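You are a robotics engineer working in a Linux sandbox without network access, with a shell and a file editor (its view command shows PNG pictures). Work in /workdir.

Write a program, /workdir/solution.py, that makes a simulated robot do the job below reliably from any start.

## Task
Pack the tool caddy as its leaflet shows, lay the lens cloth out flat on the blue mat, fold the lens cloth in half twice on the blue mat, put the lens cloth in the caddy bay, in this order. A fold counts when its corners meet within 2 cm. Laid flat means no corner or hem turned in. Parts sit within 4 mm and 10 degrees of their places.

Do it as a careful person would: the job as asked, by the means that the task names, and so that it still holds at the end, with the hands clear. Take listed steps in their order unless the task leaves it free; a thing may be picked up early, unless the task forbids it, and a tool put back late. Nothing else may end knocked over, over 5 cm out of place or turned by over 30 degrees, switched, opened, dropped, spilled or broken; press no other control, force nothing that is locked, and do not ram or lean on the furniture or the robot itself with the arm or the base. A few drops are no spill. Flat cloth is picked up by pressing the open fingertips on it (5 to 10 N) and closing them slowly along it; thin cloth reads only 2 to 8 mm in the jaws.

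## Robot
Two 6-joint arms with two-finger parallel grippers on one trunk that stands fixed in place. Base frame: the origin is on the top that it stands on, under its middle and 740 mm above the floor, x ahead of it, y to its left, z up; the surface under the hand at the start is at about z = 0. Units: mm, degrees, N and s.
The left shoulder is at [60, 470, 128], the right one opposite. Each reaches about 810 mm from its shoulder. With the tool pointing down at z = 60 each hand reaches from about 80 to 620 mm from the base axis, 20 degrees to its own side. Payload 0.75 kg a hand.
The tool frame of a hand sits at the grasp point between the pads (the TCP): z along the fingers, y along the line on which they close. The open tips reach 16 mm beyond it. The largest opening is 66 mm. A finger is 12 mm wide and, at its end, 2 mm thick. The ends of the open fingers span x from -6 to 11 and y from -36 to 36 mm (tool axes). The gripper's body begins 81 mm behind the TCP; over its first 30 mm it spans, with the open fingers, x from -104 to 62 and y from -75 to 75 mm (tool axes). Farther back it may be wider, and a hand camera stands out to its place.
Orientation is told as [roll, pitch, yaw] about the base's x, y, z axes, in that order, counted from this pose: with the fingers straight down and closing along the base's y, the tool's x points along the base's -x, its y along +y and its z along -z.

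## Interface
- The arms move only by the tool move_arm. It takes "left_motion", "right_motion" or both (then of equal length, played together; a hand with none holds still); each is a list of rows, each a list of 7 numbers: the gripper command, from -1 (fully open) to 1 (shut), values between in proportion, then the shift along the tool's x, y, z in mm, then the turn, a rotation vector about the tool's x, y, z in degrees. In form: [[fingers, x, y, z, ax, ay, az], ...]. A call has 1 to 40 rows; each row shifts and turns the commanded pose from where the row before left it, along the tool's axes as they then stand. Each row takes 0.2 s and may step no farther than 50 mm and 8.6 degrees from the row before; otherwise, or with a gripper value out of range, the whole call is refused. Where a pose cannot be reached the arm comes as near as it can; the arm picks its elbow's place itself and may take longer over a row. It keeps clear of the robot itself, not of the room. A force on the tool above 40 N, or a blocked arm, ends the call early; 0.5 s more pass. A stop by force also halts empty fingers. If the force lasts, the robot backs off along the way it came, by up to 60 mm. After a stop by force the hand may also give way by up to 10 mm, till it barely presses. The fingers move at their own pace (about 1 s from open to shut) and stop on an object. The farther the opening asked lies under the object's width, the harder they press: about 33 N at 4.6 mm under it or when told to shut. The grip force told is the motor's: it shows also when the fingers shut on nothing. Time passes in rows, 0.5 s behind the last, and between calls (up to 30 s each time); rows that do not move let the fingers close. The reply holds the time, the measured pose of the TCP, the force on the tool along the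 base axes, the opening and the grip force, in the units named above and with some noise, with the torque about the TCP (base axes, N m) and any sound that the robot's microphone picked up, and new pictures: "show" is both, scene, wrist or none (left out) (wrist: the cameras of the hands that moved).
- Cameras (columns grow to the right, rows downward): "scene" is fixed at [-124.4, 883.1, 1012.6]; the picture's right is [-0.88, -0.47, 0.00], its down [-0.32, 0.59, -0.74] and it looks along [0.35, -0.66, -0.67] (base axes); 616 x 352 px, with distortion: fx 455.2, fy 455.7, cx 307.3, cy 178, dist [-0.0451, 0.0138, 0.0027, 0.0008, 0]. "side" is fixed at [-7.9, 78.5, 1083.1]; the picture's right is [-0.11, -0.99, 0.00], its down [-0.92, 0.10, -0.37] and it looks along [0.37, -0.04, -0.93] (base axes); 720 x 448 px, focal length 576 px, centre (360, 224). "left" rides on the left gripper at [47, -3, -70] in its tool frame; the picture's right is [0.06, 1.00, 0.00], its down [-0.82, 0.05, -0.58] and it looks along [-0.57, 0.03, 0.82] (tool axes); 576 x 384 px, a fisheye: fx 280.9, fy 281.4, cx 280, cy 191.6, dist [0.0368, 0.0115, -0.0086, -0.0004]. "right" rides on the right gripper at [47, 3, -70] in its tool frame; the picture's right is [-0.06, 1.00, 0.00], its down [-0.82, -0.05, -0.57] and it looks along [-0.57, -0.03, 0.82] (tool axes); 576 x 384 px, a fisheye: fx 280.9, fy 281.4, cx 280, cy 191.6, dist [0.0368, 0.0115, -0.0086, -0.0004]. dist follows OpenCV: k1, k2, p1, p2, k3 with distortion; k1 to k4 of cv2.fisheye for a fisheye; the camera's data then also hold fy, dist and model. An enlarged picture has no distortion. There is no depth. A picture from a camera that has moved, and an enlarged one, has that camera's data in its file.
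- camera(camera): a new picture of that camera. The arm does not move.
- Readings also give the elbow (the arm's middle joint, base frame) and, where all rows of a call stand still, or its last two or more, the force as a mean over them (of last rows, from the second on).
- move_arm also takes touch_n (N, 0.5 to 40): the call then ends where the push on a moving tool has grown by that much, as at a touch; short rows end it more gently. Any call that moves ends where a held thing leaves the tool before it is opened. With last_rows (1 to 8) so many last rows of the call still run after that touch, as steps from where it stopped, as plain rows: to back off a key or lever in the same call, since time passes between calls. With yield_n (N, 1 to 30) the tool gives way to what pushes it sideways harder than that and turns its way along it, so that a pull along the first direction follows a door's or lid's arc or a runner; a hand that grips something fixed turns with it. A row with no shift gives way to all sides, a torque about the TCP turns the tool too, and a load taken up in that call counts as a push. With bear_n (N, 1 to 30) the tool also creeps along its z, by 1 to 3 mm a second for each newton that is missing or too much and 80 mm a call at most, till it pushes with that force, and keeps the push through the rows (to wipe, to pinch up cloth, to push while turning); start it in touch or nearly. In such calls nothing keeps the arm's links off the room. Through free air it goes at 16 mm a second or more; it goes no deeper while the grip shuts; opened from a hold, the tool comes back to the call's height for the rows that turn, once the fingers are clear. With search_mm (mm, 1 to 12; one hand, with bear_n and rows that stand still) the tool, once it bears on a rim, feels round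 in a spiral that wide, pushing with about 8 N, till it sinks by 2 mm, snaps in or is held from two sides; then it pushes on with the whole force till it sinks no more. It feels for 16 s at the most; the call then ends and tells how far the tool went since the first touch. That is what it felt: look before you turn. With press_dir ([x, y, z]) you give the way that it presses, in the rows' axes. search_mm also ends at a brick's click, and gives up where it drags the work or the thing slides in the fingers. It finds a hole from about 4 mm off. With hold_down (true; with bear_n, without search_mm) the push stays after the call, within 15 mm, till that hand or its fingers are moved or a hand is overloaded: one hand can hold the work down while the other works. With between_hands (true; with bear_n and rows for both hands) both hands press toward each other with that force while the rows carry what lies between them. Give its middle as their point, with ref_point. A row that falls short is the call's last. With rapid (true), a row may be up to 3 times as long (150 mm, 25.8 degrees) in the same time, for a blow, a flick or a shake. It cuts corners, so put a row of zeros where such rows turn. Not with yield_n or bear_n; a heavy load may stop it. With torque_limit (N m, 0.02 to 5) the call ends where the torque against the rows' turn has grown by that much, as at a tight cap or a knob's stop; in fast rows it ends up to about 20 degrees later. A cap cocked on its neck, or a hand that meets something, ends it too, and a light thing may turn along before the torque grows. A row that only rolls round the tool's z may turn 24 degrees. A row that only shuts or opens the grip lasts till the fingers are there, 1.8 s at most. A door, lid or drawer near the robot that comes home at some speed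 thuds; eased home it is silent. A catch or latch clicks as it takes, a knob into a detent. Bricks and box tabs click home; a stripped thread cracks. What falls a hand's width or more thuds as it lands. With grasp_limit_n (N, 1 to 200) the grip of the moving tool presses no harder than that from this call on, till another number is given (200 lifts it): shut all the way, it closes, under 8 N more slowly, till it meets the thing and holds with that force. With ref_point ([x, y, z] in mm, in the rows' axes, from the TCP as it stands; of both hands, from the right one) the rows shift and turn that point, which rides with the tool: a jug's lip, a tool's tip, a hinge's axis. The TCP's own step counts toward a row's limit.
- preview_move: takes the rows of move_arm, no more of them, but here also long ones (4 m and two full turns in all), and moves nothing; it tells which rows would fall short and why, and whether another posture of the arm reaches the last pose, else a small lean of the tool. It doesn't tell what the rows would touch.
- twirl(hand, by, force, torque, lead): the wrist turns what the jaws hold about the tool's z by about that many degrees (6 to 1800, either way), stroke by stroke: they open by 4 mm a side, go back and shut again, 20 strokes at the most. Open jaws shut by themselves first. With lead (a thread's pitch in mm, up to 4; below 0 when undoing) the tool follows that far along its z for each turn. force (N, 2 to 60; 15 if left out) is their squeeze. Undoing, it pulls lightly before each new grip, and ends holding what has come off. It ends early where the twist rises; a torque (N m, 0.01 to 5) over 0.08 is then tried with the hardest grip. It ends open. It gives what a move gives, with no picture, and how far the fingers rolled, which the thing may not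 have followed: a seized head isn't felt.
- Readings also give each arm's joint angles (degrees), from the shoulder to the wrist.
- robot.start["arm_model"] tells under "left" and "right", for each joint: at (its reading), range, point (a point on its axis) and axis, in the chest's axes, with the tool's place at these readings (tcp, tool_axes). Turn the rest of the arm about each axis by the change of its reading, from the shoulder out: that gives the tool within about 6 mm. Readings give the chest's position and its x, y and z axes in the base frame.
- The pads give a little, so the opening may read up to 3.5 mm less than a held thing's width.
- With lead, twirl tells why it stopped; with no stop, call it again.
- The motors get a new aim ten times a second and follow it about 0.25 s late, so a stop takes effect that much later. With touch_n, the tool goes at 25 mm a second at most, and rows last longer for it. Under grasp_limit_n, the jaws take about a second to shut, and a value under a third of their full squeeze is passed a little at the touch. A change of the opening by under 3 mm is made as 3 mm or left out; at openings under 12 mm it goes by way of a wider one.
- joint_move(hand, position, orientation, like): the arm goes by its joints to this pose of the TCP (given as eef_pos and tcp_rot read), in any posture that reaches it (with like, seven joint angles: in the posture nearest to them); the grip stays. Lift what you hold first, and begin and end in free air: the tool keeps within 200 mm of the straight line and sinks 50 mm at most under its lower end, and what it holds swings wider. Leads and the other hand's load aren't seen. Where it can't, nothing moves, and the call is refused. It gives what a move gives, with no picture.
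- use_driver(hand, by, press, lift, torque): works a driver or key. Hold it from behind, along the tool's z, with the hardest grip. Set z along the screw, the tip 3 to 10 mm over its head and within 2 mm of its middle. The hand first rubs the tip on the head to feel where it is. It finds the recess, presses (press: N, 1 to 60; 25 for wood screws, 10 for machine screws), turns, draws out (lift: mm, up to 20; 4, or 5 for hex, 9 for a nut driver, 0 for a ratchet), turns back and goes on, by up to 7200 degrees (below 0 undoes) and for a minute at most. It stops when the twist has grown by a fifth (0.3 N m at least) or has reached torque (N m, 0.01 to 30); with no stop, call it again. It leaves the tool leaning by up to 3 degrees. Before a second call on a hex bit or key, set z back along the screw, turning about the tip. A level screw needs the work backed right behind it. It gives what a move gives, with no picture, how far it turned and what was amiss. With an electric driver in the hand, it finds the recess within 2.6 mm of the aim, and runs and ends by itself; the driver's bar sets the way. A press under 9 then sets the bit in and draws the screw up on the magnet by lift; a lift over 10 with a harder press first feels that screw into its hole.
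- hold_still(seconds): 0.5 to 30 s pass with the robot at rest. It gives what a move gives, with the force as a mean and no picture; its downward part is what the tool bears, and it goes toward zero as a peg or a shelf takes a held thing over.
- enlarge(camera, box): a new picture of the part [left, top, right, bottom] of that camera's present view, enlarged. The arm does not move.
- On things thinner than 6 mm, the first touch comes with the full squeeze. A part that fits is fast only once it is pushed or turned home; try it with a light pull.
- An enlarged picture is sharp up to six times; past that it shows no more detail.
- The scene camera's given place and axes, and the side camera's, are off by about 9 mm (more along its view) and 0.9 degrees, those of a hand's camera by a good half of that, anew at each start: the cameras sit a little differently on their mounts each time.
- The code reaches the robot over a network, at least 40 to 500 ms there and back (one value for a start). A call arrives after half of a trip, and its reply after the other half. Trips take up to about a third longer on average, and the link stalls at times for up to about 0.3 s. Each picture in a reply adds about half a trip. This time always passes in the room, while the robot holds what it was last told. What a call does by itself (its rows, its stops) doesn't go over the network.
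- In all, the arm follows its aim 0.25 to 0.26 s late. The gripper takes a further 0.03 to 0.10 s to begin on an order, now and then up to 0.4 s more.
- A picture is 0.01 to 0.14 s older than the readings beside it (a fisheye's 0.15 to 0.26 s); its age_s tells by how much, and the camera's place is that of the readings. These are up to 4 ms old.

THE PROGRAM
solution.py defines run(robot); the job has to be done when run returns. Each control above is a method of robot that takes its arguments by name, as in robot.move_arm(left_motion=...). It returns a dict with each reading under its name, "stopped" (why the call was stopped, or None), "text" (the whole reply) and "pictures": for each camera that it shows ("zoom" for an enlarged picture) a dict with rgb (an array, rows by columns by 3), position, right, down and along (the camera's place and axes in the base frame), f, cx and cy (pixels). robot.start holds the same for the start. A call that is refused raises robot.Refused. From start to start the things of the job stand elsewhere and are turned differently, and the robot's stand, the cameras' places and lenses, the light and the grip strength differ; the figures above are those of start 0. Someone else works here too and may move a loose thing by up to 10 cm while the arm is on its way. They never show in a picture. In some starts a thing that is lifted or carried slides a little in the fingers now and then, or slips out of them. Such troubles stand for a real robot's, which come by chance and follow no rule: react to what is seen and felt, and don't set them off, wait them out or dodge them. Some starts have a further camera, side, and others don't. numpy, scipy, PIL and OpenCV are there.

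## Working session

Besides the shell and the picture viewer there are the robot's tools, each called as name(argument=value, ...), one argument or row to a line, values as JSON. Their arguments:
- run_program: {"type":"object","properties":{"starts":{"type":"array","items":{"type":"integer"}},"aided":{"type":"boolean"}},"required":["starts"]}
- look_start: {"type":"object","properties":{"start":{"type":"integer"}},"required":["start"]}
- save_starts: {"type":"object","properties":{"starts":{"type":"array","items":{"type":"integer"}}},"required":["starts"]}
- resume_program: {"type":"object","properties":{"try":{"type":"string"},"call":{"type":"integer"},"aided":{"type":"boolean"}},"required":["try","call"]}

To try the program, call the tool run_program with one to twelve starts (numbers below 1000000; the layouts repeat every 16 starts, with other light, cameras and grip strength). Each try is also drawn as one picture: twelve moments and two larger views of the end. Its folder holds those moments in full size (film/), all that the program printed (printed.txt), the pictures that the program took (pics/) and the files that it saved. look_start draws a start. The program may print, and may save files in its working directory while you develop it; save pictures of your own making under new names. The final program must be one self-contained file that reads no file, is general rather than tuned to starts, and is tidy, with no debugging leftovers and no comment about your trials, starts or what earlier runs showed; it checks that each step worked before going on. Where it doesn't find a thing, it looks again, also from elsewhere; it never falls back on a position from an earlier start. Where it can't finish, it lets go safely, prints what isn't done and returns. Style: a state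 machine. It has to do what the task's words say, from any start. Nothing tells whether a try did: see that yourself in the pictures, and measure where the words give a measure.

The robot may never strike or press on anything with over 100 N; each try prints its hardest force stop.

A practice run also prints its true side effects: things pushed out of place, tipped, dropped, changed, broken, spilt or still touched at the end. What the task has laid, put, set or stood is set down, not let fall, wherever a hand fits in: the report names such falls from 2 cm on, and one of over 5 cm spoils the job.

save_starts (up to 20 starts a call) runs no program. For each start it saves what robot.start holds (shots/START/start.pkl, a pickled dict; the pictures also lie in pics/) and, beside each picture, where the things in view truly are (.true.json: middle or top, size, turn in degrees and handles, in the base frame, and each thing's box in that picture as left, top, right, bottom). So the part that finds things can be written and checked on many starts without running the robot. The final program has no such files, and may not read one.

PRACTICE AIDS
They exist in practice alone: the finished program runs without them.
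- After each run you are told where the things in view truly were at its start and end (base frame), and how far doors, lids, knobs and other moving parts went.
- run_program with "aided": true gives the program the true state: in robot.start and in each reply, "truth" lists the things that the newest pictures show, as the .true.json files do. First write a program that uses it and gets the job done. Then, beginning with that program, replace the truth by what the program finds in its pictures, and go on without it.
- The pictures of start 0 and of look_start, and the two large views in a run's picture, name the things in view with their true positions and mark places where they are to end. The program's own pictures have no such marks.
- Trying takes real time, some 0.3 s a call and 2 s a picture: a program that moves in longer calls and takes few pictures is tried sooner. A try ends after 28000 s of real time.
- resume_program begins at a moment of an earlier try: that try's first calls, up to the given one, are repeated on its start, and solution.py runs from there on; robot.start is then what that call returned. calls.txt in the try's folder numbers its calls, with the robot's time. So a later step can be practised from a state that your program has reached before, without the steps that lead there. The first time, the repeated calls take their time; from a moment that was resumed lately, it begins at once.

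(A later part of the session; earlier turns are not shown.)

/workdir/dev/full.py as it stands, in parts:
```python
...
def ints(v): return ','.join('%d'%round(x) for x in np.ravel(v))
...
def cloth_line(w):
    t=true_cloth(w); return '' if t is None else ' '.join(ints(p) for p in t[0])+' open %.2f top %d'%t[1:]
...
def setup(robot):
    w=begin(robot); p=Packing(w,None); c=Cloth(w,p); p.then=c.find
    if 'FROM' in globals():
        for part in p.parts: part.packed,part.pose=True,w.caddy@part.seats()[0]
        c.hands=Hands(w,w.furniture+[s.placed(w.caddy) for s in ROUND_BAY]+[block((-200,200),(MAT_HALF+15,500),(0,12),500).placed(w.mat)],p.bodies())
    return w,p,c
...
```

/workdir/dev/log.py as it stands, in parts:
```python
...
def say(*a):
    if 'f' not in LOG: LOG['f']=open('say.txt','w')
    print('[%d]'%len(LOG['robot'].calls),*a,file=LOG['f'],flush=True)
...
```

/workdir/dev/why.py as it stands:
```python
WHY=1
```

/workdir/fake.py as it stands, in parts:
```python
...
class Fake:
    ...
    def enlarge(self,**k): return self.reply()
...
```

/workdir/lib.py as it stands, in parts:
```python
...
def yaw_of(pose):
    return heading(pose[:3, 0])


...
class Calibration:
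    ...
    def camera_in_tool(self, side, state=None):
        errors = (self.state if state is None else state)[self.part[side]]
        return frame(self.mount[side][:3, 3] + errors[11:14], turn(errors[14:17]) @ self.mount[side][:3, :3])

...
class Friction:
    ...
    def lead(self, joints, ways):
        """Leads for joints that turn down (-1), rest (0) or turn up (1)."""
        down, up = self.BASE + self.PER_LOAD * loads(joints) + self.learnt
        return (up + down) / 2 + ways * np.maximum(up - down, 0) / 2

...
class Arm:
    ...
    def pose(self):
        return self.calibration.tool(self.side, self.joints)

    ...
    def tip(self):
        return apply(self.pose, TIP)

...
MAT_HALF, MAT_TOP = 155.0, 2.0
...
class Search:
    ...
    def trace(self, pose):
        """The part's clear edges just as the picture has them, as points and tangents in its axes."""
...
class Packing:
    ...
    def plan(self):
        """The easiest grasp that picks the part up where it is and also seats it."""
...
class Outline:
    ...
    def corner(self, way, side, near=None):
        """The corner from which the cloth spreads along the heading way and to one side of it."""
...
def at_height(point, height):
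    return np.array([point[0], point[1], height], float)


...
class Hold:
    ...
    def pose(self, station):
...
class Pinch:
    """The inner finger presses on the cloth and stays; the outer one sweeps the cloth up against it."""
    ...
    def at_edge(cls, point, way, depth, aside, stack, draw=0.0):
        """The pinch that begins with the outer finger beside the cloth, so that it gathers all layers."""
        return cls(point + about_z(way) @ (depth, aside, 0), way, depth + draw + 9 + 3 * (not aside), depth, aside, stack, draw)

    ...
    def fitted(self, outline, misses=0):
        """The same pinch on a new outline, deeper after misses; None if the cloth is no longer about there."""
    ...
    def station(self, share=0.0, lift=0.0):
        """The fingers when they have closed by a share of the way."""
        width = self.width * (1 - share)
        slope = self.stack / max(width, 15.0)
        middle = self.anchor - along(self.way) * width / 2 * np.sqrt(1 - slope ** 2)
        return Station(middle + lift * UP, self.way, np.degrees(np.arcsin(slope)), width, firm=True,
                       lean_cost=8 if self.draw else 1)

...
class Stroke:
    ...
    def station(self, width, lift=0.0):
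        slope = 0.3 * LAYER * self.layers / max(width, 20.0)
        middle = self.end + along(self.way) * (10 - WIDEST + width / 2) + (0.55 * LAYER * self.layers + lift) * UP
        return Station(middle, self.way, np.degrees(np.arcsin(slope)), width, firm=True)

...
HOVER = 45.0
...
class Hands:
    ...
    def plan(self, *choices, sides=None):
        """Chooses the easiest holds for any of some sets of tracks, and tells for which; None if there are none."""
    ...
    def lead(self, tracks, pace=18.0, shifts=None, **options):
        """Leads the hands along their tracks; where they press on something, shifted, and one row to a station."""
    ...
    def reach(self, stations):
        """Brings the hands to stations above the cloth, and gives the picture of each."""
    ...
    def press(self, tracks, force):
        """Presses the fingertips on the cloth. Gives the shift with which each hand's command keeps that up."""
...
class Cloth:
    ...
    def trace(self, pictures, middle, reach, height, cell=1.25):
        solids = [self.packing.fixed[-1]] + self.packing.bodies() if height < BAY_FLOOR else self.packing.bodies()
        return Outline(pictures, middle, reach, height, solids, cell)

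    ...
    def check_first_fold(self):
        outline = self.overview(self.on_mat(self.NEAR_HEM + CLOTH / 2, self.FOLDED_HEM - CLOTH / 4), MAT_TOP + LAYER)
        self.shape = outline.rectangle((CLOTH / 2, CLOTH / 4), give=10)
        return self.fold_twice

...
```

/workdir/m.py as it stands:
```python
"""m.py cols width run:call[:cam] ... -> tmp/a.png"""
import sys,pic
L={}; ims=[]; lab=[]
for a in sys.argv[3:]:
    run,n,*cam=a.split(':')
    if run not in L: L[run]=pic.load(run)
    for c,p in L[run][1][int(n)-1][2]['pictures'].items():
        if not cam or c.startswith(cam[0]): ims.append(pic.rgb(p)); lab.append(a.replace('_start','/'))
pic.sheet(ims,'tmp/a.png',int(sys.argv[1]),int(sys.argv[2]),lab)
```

```bash
cd /workdir; cat dev/from.py go.sh build.py; cat src/c_robot.py
```

```text
FROM='fold_twice'
#!/bin/bash
# go.sh V script snapshot
echo "V=$1" > tmp/v.py; python3 build.py dev/log.py dev/cloth.py dev/plan.py dev/exp.py tmp/v.py "${@:2}"
import sys,glob,pickle,base64
s=''.join(open(f).read() for f in sorted(glob.glob('/workdir/src/*.py')))
open('/workdir/lib.py','w').write(s)
for f in sys.argv[1:]:
    if '@' in f:   # run@call : embed the snapshot taken at that call
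        run,call=f.split('@'); notes=pickle.load(open(f'/workdir/runs/{run}/log.pkl','rb'))[2]
        blob=[n[2] for n in notes if n[1]=='snap' and n[0]==int(call)][-1]
        t=pickle.load(open(f'/workdir/runs/{run}/log.pkl','rb'))[1][int(call)-1][2]['time_s']
        s+='\n\nglobals().setdefault("SNAPS",{})[%r]=%r\n'%(t,base64.b64encode(blob))
    else: s+='\n\n'+open(f).read()
open('/workdir/solution.py','w').write(s)
compile(s,'solution.py','exec')


# ---------------------------------------------------------------- the robot

UPPER_ARM, FOREARM, HAND_LENGTH, ELBOW_OFFSET = 305.9, 300.0, 199.7, 11.22
JOINT_LOW = np.array([-170.0, -100.0, 15.0, -80.0, 8.0, -168.0])
JOINT_HIGH = np.array([170.0, 68.0, 172.0, 80.0, 123.0, 168.0])
WIDEST, FULL_STRETCH = 66.0, 588.0
CAMERA_PLACE = np.array([47.0, 0.0, -70.0])

# A finger in tool axes, with y counted outward from its gripping face.
TIP = np.array([3.9, 0.0, 15.0])
TIP_NEAR, TIP_FAR = np.array([8.86, 1.62, 15.0]), np.array([-1.03, -0.1, 15.0])
RISE_NEAR, RISE_FAR = np.array([0.2, 0.446, -1.0]), np.array([-0.363, 0.103, -1.0])
FINGER = [
    Solid([(near[0] if a else far[0], near[1] if b else far[1], near[2])
           for near, far in ((TIP_NEAR + d * RISE_NEAR, TIP_FAR + d * RISE_FAR) for d in (0, 80))
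           for a in (0, 1) for b in (0, 1)]),
    Solid(np.vstack([grid((-20, 19), (6, 27), (-35,)), grid((-26, 29), (7, 33), (-47,)),
                     grid((-30, 29), (9, 40), (-65,)), grid((-30, 20), (9, 42), (-81,))])),
]
# The rest of the hand: the fingers' rail, the block on its back, the camera and the wrist.
HAND_BOXES = (((-25, 25), (-75, 75), (-108, -81)), ((-104, -20), (-27, 27), (-135, -81)),
              ((30, 62), (-17, 17), (-100, -64)), ((-32, 32), (-36, 36), (-215, -100)))
HAND = [block(*box, spacing=500) for box in HAND_BOXES]
HAND_POINTS = np.vstack([grid(*(np.linspace(a, b, int((b - a) / 15) + 2) for a, b in box)) for box in HAND_BOXES])


def finger_frames(opening):
    return [frame((0, sign * opening / 2, 0), np.diag([1.0, sign, 1.0])) for sign in (-1, 1)]


def hand_points(tool, opening):
    """Points all over a hand at a pose."""
    fingers = [apply(place, solid.points[::2]) for place in finger_frames(opening) for solid in FINGER]
    return apply(tool, np.vstack(fingers + [HAND_POINTS]))


def hand_solids(tool, opening):
    fingers = [solid.placed(tool @ place) for place in finger_frames(opening) for solid in FINGER]
    return fingers + [solid.placed(tool) for solid in HAND]


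def hand_gap(tool, opening, large, small=()):
    """Least distance from a hand to large and to small solids."""
    near = [solid for solid in small if solid.distance(tool[None, :3, 3])[0] < 150]
    points = hand_points(tool, opening)
    gap = clearance(points, [*large, *near])
    if near:
        gap = min(gap, clearance(np.vstack([solid.points for solid in near]), hand_solids(tool, opening)))
    return gap


def fingers_at(point, yaw, lean=0.0, roll=0.0, opening=0.0):
    """Tool pose with the fingertips' middle over a point and their lowest corner at its height.

    The fingers lean toward where the camera looks, and roll to the left of that.
    """
    ahead = about_z(yaw)[:, 0]
    rotation = turn(ahead * roll) @ hand_pose((0, 0, 0), yaw, ahead[:2] * lean)[:3, :3]
    lift = 5 * abs(rotation[2, 0]) + opening / 2 * abs(rotation[2, 1])
    return frame(point + lift * UP - rotation @ TIP, rotation)


def gaze(target, distance, yaw, ahead=0.0, aside=0.0, slant=42.0):
    """Tool pose from which the hand's camera sees a target, slant degrees off the fingers' line.

    The fingers lean by ahead toward where the camera looks, and by aside to the left of that.
    """
    rotation = hand_pose((0, 0, 0), yaw, about_z(yaw) @ (ahead, aside, 0))[:3, :3]
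    sight = about_y(-slant)[:, 2]
    return frame(target - rotation @ (distance * sight + CAMERA_PLACE), rotation)


def forward(shoulder, joints, lengths=(UPPER_ARM, FOREARM)):
    """Tool pose at the six joint angles, from the waist to the wrist's twist."""
    waist = about_z(joints[0])
    forearm = waist @ about_y(joints[1] + joints[2])
    hand = forearm @ about_z(joints[3]) @ about_y(joints[4]) @ about_z(joints[5])
    elbow = shoulder + lengths[0] * (waist @ about_y(joints[1] + ELBOW_OFFSET))[:, 2]
    return frame(elbow + lengths[1] * forearm[:, 2] + HAND_LENGTH * hand[:, 2], hand)


def backward(shoulder, pose, lengths=(UPPER_ARM, FOREARM)):
    """Joint angles for a tool pose, elbow up. Out of reach, the arm is stretched toward it."""
    wrist = pose[:3, 3] - HAND_LENGTH * pose[:3, 2] - shoulder
    reach = np.linalg.norm(wrist)
    slope = np.degrees(np.arctan2(np.hypot(wrist[0], wrist[1]), wrist[2]))
    upper, fore = (np.degrees(np.arccos(np.clip((a * a + reach ** 2 - b * b) / (2 * a * reach), -1, 1)))
                   for a, b in (lengths, lengths[::-1]))
    hand = (about_z(heading(wrist)) @ about_y(slope + fore)).T @ pose[:3, :3]
    return np.array([heading(wrist), slope - upper - ELBOW_OFFSET, upper + fore + ELBOW_OFFSET,
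                     heading(hand[:, 2]), tilt_of(hand), heading((-hand[2, 0], hand[2, 1]))])


def loads(joints):
    """Rough torque of the arm's own weight on each joint, in N m."""
    upper, fore = np.radians([joints[1] + ELBOW_OFFSET, joints[1] + joints[2]])
    roll, pitch = np.radians(joints[3:5])
    hand = np.sin(fore) * np.cos(pitch) + np.cos(fore) * np.cos(roll) * np.sin(pitch)
    elbow = 3.5 * np.sin(fore) + 0.7 * hand
    on_pitch = np.sin(fore) * np.cos(roll) * np.cos(pitch) + np.cos(fore) * np.sin(pitch)
    on_roll = -np.sin(fore) * np.sin(roll) * np.sin(pitch)
    return np.array([0, elbow + 6.3 * np.sin(upper), elbow, 0.7 * on_roll, 0.7 * on_pitch, 0])


class Calibration:
    """Kalman filter over what the readings leave out, and over the places of caddy and mat.

    An arm's errors are its joint offsets, the shift and tilt of its foot, the shift and turn of
    its camera's mount, the sag of its joints under load, and the lengths of its two links.
    """

    ARM_GUESS = np.r_[np.zeros(20), -0.45, -0.48, 0.0, 0.4, 1.0]
    ARM_SPREAD = np.r_[1.0, 0.7, 0.7, 2.5, 2.5, 3.0, 5, 5, 2, 0.3, 0.3, 5, 5, 5, 0.45, 0.45, 0.45,
                       0.001, 0.05, 0.1, 0.3, 0.3, 0.001, 1.0, 1.0]
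    WOBBLE = np.array([0.4, 0.4, 0.4, 0.1, 0.1, 0.1])

    def __init__(self, start):
        size = len(self.ARM_SPREAD)
        self.part = {"right": slice(0, size), "left": slice(size, 2 * size),
                     "caddy": slice(2 * size, 2 * size + 3), "mat": slice(2 * size + 3, 2 * size + 6)}
        self.state = np.r_[self.ARM_GUESS, self.ARM_GUESS, np.zeros(6)]
        self.covariance = np.diag(np.r_[self.ARM_SPREAD, self.ARM_SPREAD, np.ones(6)] ** 2)
        self.shoulder, self.mount = {}, {}
        for side in ("left", "right"):
            self.shoulder[side] = np.add(start["arm_model"][side]["point"][1], start["chest position"])
            data = start["pictures"][side]
            axes = Rotation.from_matrix(np.c_[data["right"], data["down"], data["along"]])
            self.mount[side] = inverse(read_pose(start, side)) @ frame(data["position"], axes.as_matrix())

    def _arm(self, side, state=None):
        errors = (self.state if state is None else state)[self.part[side]]
        foot = frame(self.shoulder[side] + errors[6:9], turn(np.r_[errors[9:11], 0]))
        return errors[:6], errors[17:23], foot, errors[23:25] + (UPPER_ARM, FOREARM)

    def tool(self, side, joints, state=None):
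        """Where the tool truly is when the joints read so."""
        offsets, sag, foot, lengths = self._arm(side, state)
        return foot @ forward(0.0, joints + offsets + sag * loads(joints + offsets), lengths)

    def joints(self, side, tool):
        """What the joints must read for the tool to truly be at a pose."""
        offsets, sag, foot, lengths = self._arm(side)
        joints = backward(0.0, inverse(foot) @ tool, lengths)
        return joints - sag * loads(joints) - offsets

    def camera_in_tool(self, side, state=None):
        errors = (self.state if state is None else state)[self.part[side]]
        return frame(self.mount[side][:3, 3] + errors[11:14], turn(errors[14:17]) @ self.mount[side][:3, :3])

    def place(self, name, state=None):
        return upright(*(self.state if state is None else state)[self.part[name]])

    def put(self, name, pose, spread=(12.0, 12.0, 3.0)):
        """Forgets where a thing was and takes it to be near a pose."""
        part = self.part[name]
        self.state[part] = pose[0, 3], pose[1, 3], yaw_of(pose)
        self.covariance[part, :] = self.covariance[:, part] = 0
        self.covariance[part, part] = np.diag(np.square(spread))

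    def loosen(self, name, spread):
        """Allows for a thing having been nudged."""
        self.covariance[self.part[name], self.part[name]] += np.diag(np.square(spread))

    def refresh(self, picture):
        picture.tool = self.tool(picture.side, picture.joints)
        picture.camera = picture.tool @ self.camera_in_tool(picture.side)

    def expect(self, picture, thing):
        """Expected pose of a thing in a picture, its covariance, and its slopes to the state.

        The thing is "caddy", "mat", "fingers", or a pose that is taken as exact.
        """
        self.refresh(picture)

        def seen(state, wobble=np.zeros(6)):
            mount = self.camera_in_tool(picture.side, state)
            if isinstance(thing, str) and thing == "fingers":
                return inverse(mount @ step(0.1 * wobble))
            target = self.place(thing, state) if isinstance(thing, str) else thing
            return inverse(self.tool(picture.side, picture.joints, state) @ step(wobble) @ mount) @ target

        now = seen(self.state)
        slopes = np.stack([step_between(now, seen(self.state + 0.01 * axis)) / 0.01
                           for axis in np.eye(len(self.state))], 1)
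        noise = np.stack([step_between(now, seen(self.state, axis)) for axis in np.diag(self.WOBBLE)], 1)
        return picture.camera @ now, slopes @ self.covariance @ slopes.T + noise @ noise.T, slopes

    def learn(self, fit, spread, slopes):
        gain = self.covariance @ slopes.T @ np.linalg.inv(spread)
        self.state = self.state + gain @ fit.change
        self.covariance = self.covariance - gain @ (spread - fit.spread) @ gain.T


def read_pose(reply, side):
    rotation = Rotation.from_euler("xyz", reply[side + "_tcp_rot"], degrees=True).as_matrix()
    return frame(reply[side + "_eef_pos"], rotation @ POINTING_DOWN)


class Friction:
    """How far each joint's command must lead it to move it, either way. Learnt on the go."""

    BASE = np.array([[-0.11, -0.68, -0.2, -0.1, -0.22, -0.1], [0.11, 0.26, 0.08, 0.1, 0.24, 0.1]])
    PER_LOAD = np.array([[0, -0.25, -0.18, 0, 0, 0], [0, -0.07, 0.0, 0, 0, 0]])

    def __init__(self):
        self.learnt = np.zeros((2, 6))

    def lead(self, joints, ways):
        """Leads for joints that turn down (-1), rest (0) or turn up (1)."""
        down, up = self.BASE + self.PER_LOAD * loads(joints) + self.learnt
        return (up + down) / 2 + ways * np.maximum(up - down, 0) / 2

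    def learn(self, wanted, reached, ways):
        for row, way in enumerate((-1, 1)):
            self.learnt[row] += 0.2 * (ways == way) * np.clip(wanted - reached, -0.4, 0.4)
        self.learnt = np.clip(self.learnt, -1.2, 1.2)


class Arm:
    """One arm, moved in true poses."""

    def __init__(self, robot, calibration, side):
        self.robot, self.calibration, self.side = robot, calibration, side
        self.shoulder = calibration.shoulder[side]
        self.friction = Friction()
        self.grip = -1.0
        self.read(robot.start)
        self.lose_aim()

    def read(self, reply):
        self.joints = backward(self.shoulder, read_pose(reply, self.side))
        self.opening = reply[self.side + "_grip_width"]
        self.squeeze = reply[self.side + "_grip_force"]
        self.force = np.array(reply.get(self.side + "_mean force") or reply[self.side + "_force"])

    @property
    def pose(self):
        return self.calibration.tool(self.side, self.joints)

    @property
    def tip(self):
        return apply(self.pose, TIP)

    @property
    def solids(self):
        return hand_solids(self.pose, self.opening)

    def reaches(self, pose):
        joints = self.calibration.joints(self.side, pose)
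        return bool((joints >= JOINT_LOW).all() and (joints <= JOINT_HIGH).all())

    def stretch(self, pose):
        """Distance from the shoulder to the wrist."""
        return np.linalg.norm(pose[:3, 3] - HAND_LENGTH * pose[:3, 2] - self.shoulder)

    def at_ease(self, pose):
        return self.stretch(pose) < FULL_STRETCH and self.reaches(pose)

    def foot_gap(self, pose, opening):
        """About how much nearer to its own foot the arm would still let the hand come."""
        balls = apply(pose, np.array([(0, 20 + opening / 2, -32), (0, -20 - opening / 2, -32), (-10, 0, -180)]))
        offsets = balls - level([self.shoulder] * 3, 0) - np.minimum(balls[:, 2:], 45) * UP
        return (np.linalg.norm(offsets, axis=1) - (138, 138, 212)).min()

    def eased(self, pose):
        """The pose, leaning outward or inward about the fingertips as far as it takes to reach it."""
        tip = apply(pose, TIP)
        axis = np.cross(unit((tip - self.shoulder) * (1, 1, 0)), UP)
        leaning = (frame(tip, turn(axis * angle) @ pose[:3, :3]) @ frame(-TIP)
                   for angle in sorted(span(44, 2), key=abs))
        return next(filter(self.at_ease, leaning), pose)

    def twist(self, pose):
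        return self.calibration.joints(self.side, pose)[5]

    def set_opening(self, width):
        self.grip = float(np.clip(1 - 2 * width / WIDEST, -1, 1))

    def lose_aim(self):
        """After a stop, the arm's command is only known to be near where the arm is."""
        self.aim, self.lost = self.joints.copy(), True

    def reset_aim(self):
        """Gives the arm a known command again."""
        aim = self.joints + self.friction.lead(self.joints, 0)
        pose = forward(self.shoulder, aim)
        angles = Rotation.from_matrix(pose[:3, :3] @ POINTING_DOWN).as_euler("xyz", degrees=True)
        try:
            reply = self.robot.joint_move(hand=self.side, position=pose[:3, 3].tolist(), orientation=angles.tolist())
        except self.robot.Refused:
            return
        self.read(reply)
        self.aim, self.lost = aim, bool(reply["stopped"])

    def _polar(self, pose):
        """Bearing, radius, height, lean and twist of a pose, as seen from the shoulder."""
        offset = pose[:3, 3] - self.shoulder
        hand = about_z(-heading(offset)) @ pose[:3, :3]
        axis = np.cross(-UP, hand[:, 2])
        lean = unit(axis) * np.degrees(np.arctan2(np.linalg.norm(axis), -hand[2, 2]))
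        twist = yaw_of(POINTING_DOWN @ turn(-lean) @ hand)
        twist += 360 * round((self.twist(pose) - twist) / 360)
        return np.r_[heading(offset), np.hypot(*offset[:2]), offset[2], lean, twist]

    def line(self, start, end, pace, swing=False, count=None):
        """Poses from start to end, pace apart: straight, or swinging round the shoulder."""
        a, b = self._polar(start), self._polar(end)
        length = max(np.linalg.norm(end[:3, 3] - start[:3, 3]), swing * abs(b[0] - a[0]) * 5)
        turning = np.linalg.norm(b[3:] - a[3:]) + abs(b[0] - a[0]) * swing
        poses = []
        for share in np.linspace(0, 1, (count or int(max(length / pace, turning / 7)) + 1) + 1)[1:]:
            c = a + share * (b - a)
            position = self.shoulder + about_z(c[0]) @ (c[1], 0, c[2])
            if not swing:
                position = start[:3, 3] + share * (end[:3, 3] - start[:3, 3])
            bearing = about_z(heading(position - self.shoulder))
            poses.append(frame(position, bearing @ turn(c[3:6]) @ POINTING_DOWN @ about_z(c[6])))
        return poses

    def routes(self, start, end, pace):
        """Ways of swinging from start to end: the direct one, then others that keep nearer the shoulder."""
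        offsets = [(pose[:3, 3] - self.shoulder) * (1, 1, 0) for pose in (start, end)]
        for pull in (0, 70, 140, 220):
            most = max(250.0, max(map(np.linalg.norm, offsets)) - pull)
            inner = [self.eased(moved(pose, unit(offset) * min(0.0, most - np.linalg.norm(offset)))) if pull else pose
                     for pose, offset in zip((start, end), offsets)]
            corners = [start, *inner, end]
            yield [pose for a, b in zip(corners, corners[1:]) if not np.allclose(a, b)
                   for pose in self.line(a, b, pace, swing=True)] or [end]

    def through(self, poses, pace, swing=False):
        corners = [self.pose] + list(poses)
        return [pose for a, b in zip(corners, corners[1:]) for pose in self.line(a, b, pace, swing)]

    @property
    def stiffness(self):
        """Force in N with which the tool presses for each mm that it is sent into the table."""
        return min(5.0, 3.5e5 / np.sum((self.pose[:2, 3] - self.shoulder[:2]) ** 2))

    def aims(self, poses, relax=True):
        """Joint commands that lead the arm along the poses; relaxed, it ends without any lead."""
        anchor, ways, aims = self.joints.copy(), np.zeros(6), []
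        for pose in poses:
            joints = np.clip(self.calibration.joints(self.side, pose), JOINT_LOW - 2, JOINT_HIGH + 2)
            turning = np.abs(joints - anchor) > 0.04
            ways = np.where(turning, np.sign(joints - anchor), ways)
            anchor = np.where(turning, joints, anchor)
            aims.append(joints + self.friction.lead(joints, ways))
        self.wanted = joints, ways
        return aims + [aims[-1]] * 2 + [joints + self.friction.lead(joints, 0 if relax else ways)]

    def rows(self, start, end, count):
        poses = [forward(self.shoulder, joints) for joints in np.linspace(start, end, count + 1)]
        return np.array([step_between(a, b) for a, b in zip(poses, poses[1:])])

    def picture(self, reply):
        tool = self.pose
        return Picture(reply["pictures"][self.side], self.side, self.joints, self.opening, tool,
                       tool @ self.calibration.camera_in_tool(self.side))


class Body:
    """Both arms, and the calls that move them."""

    def __init__(self, robot):
        self.robot = robot
        self.calibration = Calibration(robot.start)
        self.left, self.right = (Arm(robot, self.calibration, side) for side in ("left", "right"))
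        self.reply = robot.start

    def play(self, aims, look=False, grips=None, **options):
        """Plays joint commands, a list for each arm, together. Tells whether they ran through."""
        rows = {arm: [] for arm in aims}
        last = {arm: arm.aim for arm in aims}
        for index in range(max(map(len, aims.values()))):
            goal = {arm: path[min(index, len(path) - 1)] for arm, path in aims.items()}
            for count in itertools.count(1):
                pieces = {arm: arm.rows(last[arm], goal[arm], count) for arm in aims}
                if all((np.linalg.norm(piece.reshape(-1, 2, 3), axis=2) < (45.0, 8.0)).all() for piece in pieces.values()):
                    break
            for arm in aims:
                if grips and arm in grips:
                    arm.grip = float(grips[arm][min(index, len(grips[arm]) - 1)])
                rows[arm] += [[arm.grip] + row for row in pieces[arm].round(5).tolist()]
            last = goal
        total = len(next(iter(rows.values())))
        for first in range(0, total, 40):
            call = {arm.side + "_motion": rows[arm][first:first + 40] for arm in aims}
            if look and first + 40 >= total:
                call["show"] = "wrist"
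            self.take(self.robot.move_arm(**call, **options))
            if self.reply["stopped"] or "out of reach" in self.reply["text"]:
                for arm in aims:
                    arm.lose_aim()
                return False
        for arm in aims:
            arm.aim = last[arm]
        return True

    def take(self, reply):
        self.reply = reply
        self.left.read(reply)
        self.right.read(reply)

    def follow(self, paths, look=False, free=True, **options):
        """Leads each arm along its poses. In free air, the outcome teaches it its friction."""
        for arm in paths:
            if free and arm.lost:
                arm.reset_aim()
        done = self.play({arm: arm.aims(poses, free) for arm, poses in paths.items()}, look, **options)
        for arm in paths:
            if done and free and not arm.lost:
                arm.friction.learn(arm.wanted[0], arm.joints, arm.wanted[1])
        return done

    def move(self, arm, *poses, pace=25.0, swing=False, **options):
        return self.follow({arm: arm.through(poses, pace, swing)}, **options)

    def settle(self, arm, pose, across=0.5, along=1.0, angle=0.4, tries=6):
        """Corrects the tool's pose in small moves until it is as close as asked."""
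        for _ in range(tries + 1):
            shift = pose[:3, 3] - arm.pose[:3, 3]
            twist = np.linalg.norm(step_between(arm.pose, pose)[3:])
            if np.hypot(*shift[:2]) < across and abs(shift[2]) < along and twist < angle:
                return True
            if not self.move(arm, pose, pace=8):
                break
        return False

    def wait(self, arm, rows=1, **options):
        return self.play({arm: [arm.aim] * rows}, **options)

    def grip(self, arms, width, rows=3, **options):
        """Moves the fingers evenly to a width, and gives them the time to get there."""
        starts = {arm: arm.grip for arm in arms}
        for arm in arms:
            arm.set_opening(width)
        grips = {arm: np.linspace(starts[arm], arm.grip, rows + 1)[1:] for arm in arms}
        return self.play({arm: [arm.aim] * (rows + 2) for arm in arms}, grips=grips, **options)

    def look(self, arm):
        """A picture from the arm's camera, with the arm at rest."""
        while arm.side not in self.reply.get("pictures", ()) or self.reply is self.robot.start:
            self.wait(arm, look=True)
        picture = arm.picture(self.reply)
        self.reply = {**self.reply, "pictures": {name: data for name, data in self.reply["pictures"].items()
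                                                 if name != arm.side}}
        return picture
```

```bash
cd /workdir; cat > dev/e5.py <<'EOF'
def zoom(w,arm,tag):
    cam=w.calibration.camera_in_tool(arm.side); 
    r=w.robot.enlarge(camera=arm.side,box=[280-110,150-55,280+110,150+55])
    say('   ',tag,'tip',arm.tip.round(1),'o%.1f'%arm.opening,'F',ints(arm.force),'roll %.2f'%np.degrees(np.arcsin(arm.pose[2,1])),'|',cloth_line(w))
def test(w,c,pinch,arm,side):
    h=c.hands
    if h.plan({arm:pinch.stations},sides={arm:side}) is None: return say('no plan')
    pics=h.reach({arm:pinch.station(lift=HOVER)})
    pinch=pinch.fitted(c.trace([pics[arm]],pinch.anchor,90,c.outline.height)) or pinch
    say('anchor',pinch.anchor.round(1))
    shifts=h.press({arm:[pinch.station()]},9.0); zoom(w,arm,'pressed')
    cl=pinch.closing
    for k in range(0,len(cl),2):
        h.lead({arm:cl[k:k+2]},shifts=shifts); zoom(w,arm,'step%d'%k)
    h.lead({arm:[pinch.lifted]},8); zoom(w,arm,'lifted')
    h.lead({arm:[pinch.station(1.0,6),pinch.station(0.0,6),pinch.station(0.0,HOVER)]},12,look=True)
def trial(robot):
    w,p,c=setup(robot); c.check_first_fold(); o=c.outline
    way=yaw_of(c.shape[0])+180
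    test(w,c,Pinch.at_edge(at_height(o.corner(way,1).point,MAT_TOP),way,25,18,4,7),w.left,-1)
    test(w,c,Pinch.at_edge(at_height(o.corner(way+180,-1).point,MAT_TOP),way+180,25,-18,1.5,7),w.left,1)
EOF
python3 build.py dev/log.py dev/why.py dev/full.py dev/from.py dev/e5.py 037_start46@299
```

```text
(no output)
```

resume_program(
  try="037_start46",
  call=299,
  aided=true,
)

```text
start 46: the program ran to its end; ended at 1037 s after 49 calls; force stops 0; side effects: none; picture: runs/040_start46/film.png
truly, at the start (base frame, mm): solder pump middle [496.0, -362.0, 11.0], turned -86.0 degrees; tip pack middle [363.0, -299.0, 17.0], turned 78.0 degrees; pocket multimeter middle [131.0, -189.0, 15.0], turned -59.0 degrees; meter battery middle [634.0, -433.0, 24.0], turned -83.0 degrees; meter battery middle [579.0, -488.0, 24.0], turned -126.0 degrees; flux bottle middle [416.0, -305.0, 39.0], turned 49.0 degrees; solder spool middle [164.0, -296.0, 15.0], turned -92.0 degrees; tip cleaner middle [393.0, -405.0, 14.0], turned -141.0 degrees; wire spool middle [554.0, -356.0, 17.0], turned -2.0 degrees; wire spool middle [642.0, -568.0, 17.0], turned 12.0 degrees; lens cloth middle [301.0, -527.0, 11.0], its own corners [[187.0, -462.0, 1.0], [182.0, -575.0, 1.0], [423.0, -572.0, 1.0], [420.0, -494.0, 1.0]], 42% lying open; blue mat top [370.0, 140.0, 2.0], turned -90.0 degrees; caddy bay top [482.0, -140.0, 7.0], turned -90.0 degrees; brown mailer right back ear middle [402.0, 501.0, 2.0], turned to 0.0 degrees (shut 90.0, open 0.0); brown mailer right wall top middle [320.0, 460.0, 2.0], turned to 0.0 degrees (shut 90.0, open 0.0); brown mailer right outer wall middle [320.0, 492.0, 2.0], turned to -0.0 degrees (shut 90.0, open 0.0)
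truly, at the end (base frame, mm): solder pump middle [239.0, -118.0, 23.0], turned -90.0 degrees; tip pack middle [239.0, -218.0, 29.0], turned 90.0 degrees; pocket multimeter middle [295.0, -88.0, 27.0], turned -90.0 degrees; meter battery middle [293.0, -182.0, 36.0], turned 90.0 degrees; meter battery middle [294.0, -151.0, 36.0], turned -90.0 degrees; flux bottle middle [295.0, -218.0, 51.0], turned 78.0 degrees; solder spool middle [362.0, -66.0, 27.0], turned -103.0 degrees; tip cleaner middle [362.0, -120.0, 26.0], turned -112.0 degrees; wire spool middle [362.0, -169.0, 29.0], turned 67.0 degrees; wire spool middle [363.0, -216.0, 29.0], turned 78.0 degrees; lens cloth middle [345.0, 73.0, 7.0], its own corners [[235.0, 130.0, 3.0], [444.0, 129.0, 5.0], [446.0, 143.0, 4.0], [234.0, 131.0, 24.0]], 50% lying open; blue mat top [370.0, 140.0, 2.0], turned -90.0 degrees; caddy bay top [482.0, -140.0, 7.0], turned -90.0 degrees; relay box middle [270.0, 345.0, 11.0], turned -90.0 degrees; tool caddy middle [392.0, -140.0, 14.0], turned -90.0 degrees; diode box middle [380.0, 345.0, 11.0], turned -86.0 degrees
truly, parts that move: brown mailer right back ear turns from 90 (shut) to 0 (open) degrees: 0 at the start, 0 to 0 on the way, 0 at the end; brown mailer right wall top turns from 90 (shut) to 0 (open) degrees: 0 at the start, 0 to 0 on the way, 0 at the end; brown mailer right outer wall turns from 90 (shut) to 0 (open) degrees: -0 at the start, -0 to -0 on the way, -0 at the end
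```

```bash
cd /workdir; grep -v why runs/040_start46/say.txt | cut -c1-200
```

```text
[2]   overview area 0.536 in view 1.00 | true 232,127,4 470,120,3 468,133,12 228,122,15 open 0.53 top 17
[2]   plan 0 [('l', -1, 0)]
[5]     lead l 462,116,50 o40.8 F-3,2,-1 | 232,127,4 470,120,3 468,133,12 228,122,15 open 0.53 top 17
[5]     fitted [2.  1.5] G25 aside 18
[5] anchor [444.7 118.2   2. ]
[8]     press l F-6,6,13 off [ 1.  -0.3  1. ] tilt [0.3 0.2]
[9]     pressed tip [466.2 117.9   5. ] o39.4 F -6,6,13 roll 5.26 | 232,127,4 470,120,3 468,135,10 228,122,15 open 0.53 top 17
[11]     step0 tip [466.1 117.6   5. ] o40.3 F 4,-2,4 roll 5.26 | 232,127,4 470,120,3 468,134,11 228,122,15 open 0.53 top 17
[13]     step2 tip [464.3 117.8   4.9] o41.3 F 10,-7,2 roll 4.66 | 232,127,4 470,120,3 468,135,11 228,122,15 open 0.53 top 17
[15]     step4 tip [463.1 117.8   5.2] o33.1 F 0,3,6 roll 5.67 | 232,127,4 470,120,3 468,136,9 228,123,15 open 0.53 top 17
[17]     step6 tip [458.4 118.    5.1] o22.2 F 0,2,7 roll 8.37 | 232,127,4 468,120,3 468,136,10 228,122,15 open 0.53 top 17
[19]     step8 tip [453.  118.5   5.5] o13.2 F 0,3,7 roll 13.79 | 232,127,4 458,122,3 458,139,3 228,122,15 open 0.52 top 16
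[21]     step10 tip [446.3 118.4   5. ] o5.9 F 10,-5,4 roll 14.39 | 232,127,4 448,121,4 448,139,3 228,122,15 open 0.51 top 21
[23]     step12 tip [446.1 118.8   5.1] o4.7 F 8,-3,15 roll 13.99 | 232,127,4 447,121,4 445,139,3 228,122,15 open 0.51 top 20
[25]     lifted tip [437.4 117.1  19.3] o1.7 F -6,4,-2 roll 15.29 | 232,127,4 437,119,19 440,137,16 228,122,15 open 0.50 top 27
[26]     lead l 466,119,47 o41.0 F4,-4,0 | 232,127,4 449,126,5 451,140,4 228,122,15 open 0.52 top 19
[26]   plan 0 [('l', 1, 0)]
[28]     lead l 233,107,50 o41.0 F2,-3,1 | 232,127,4 449,126,5 451,140,4 228,122,15 open 0.52 top 19
[28]     fitted [0.5 3. ] G25 aside -18
[28] anchor [253.3 110.7   2. ]
[31]     press l F-3,5,13 off [ 1.8 -1.4  0.2] tilt [0.2 0.4]
[32]     pressed tip [234.6 109.1   3. ] o40.7 F -3,5,13 roll -2.27 | 232,127,5 449,126,5 451,140,4 230,120,17 open 0.51 top 19
[34]     step0 tip [235.7 107.8   3.2] o40.6 F -5,5,8 roll -2.27 | 232,127,4 449,126,5 451,140,4 233,116,18 open 0.51 top 19
[36]     step2 tip [239.6 107.6   3.1] o40.4 F -6,4,8 roll -2.19 | 232,127,5 449,126,5 451,140,4 236,115,17 open 0.51 top 19
[38]     step4 tip [243.1 107.7   3.6] o32.2 F -6,6,11 roll -2.59 | 232,127,5 449,126,5 451,140,4 235,115,17 open 0.51 top 19
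[40]     step6 tip [251.7 107.6   3.7] o22.7 F -4,5,10 roll -4.07 | 234,124,9 449,126,5 451,140,4 245,120,24 open 0.51 top 24
[42]     step8 tip [254.3 107.5   3.4] o12.6 F 1,-4,3 roll -5.92 | 242,125,7 449,126,5 451,140,4 250,122,23 open 0.50 top 23
[44]     step10 tip [257.6 107.5   3.6] o9.7 F -6,4,9 roll -6.03 | 249,127,4 449,126,5 451,140,4 251,121,23 open 0.50 top 23
[46]     step12 tip [257.5 107.2   3.9] o2.8 F -9,6,12 roll -5.64 | 256,128,4 449,126,5 451,140,4 259,126,27 open 0.49 top 27
[48]     lifted tip [260.4 111.1  18.1] o2.5 F 0,0,-2 roll -5.89 | 259,131,18 449,126,5 451,140,4 262,129,42 open 0.49 top 42
[49]     lead l 232,112,47 o41.3 F0,0,-1 | 240,129,3 449,126,5 451,140,4 239,130,24 open 0.50 top 24
```

```bash
cd /workdir; python3 m.py 3 1800 040_start46:9 040_start46:15 040_start46:17 040_start46:19 040_start46:21 040_start46:23 040_start46:25 040_start46:32 040_start46:36 040_start46:38 040_start46:40 040_start46:42 040_start46:44 040_start46:46 040_start46:48
```

```text
(no output)
```

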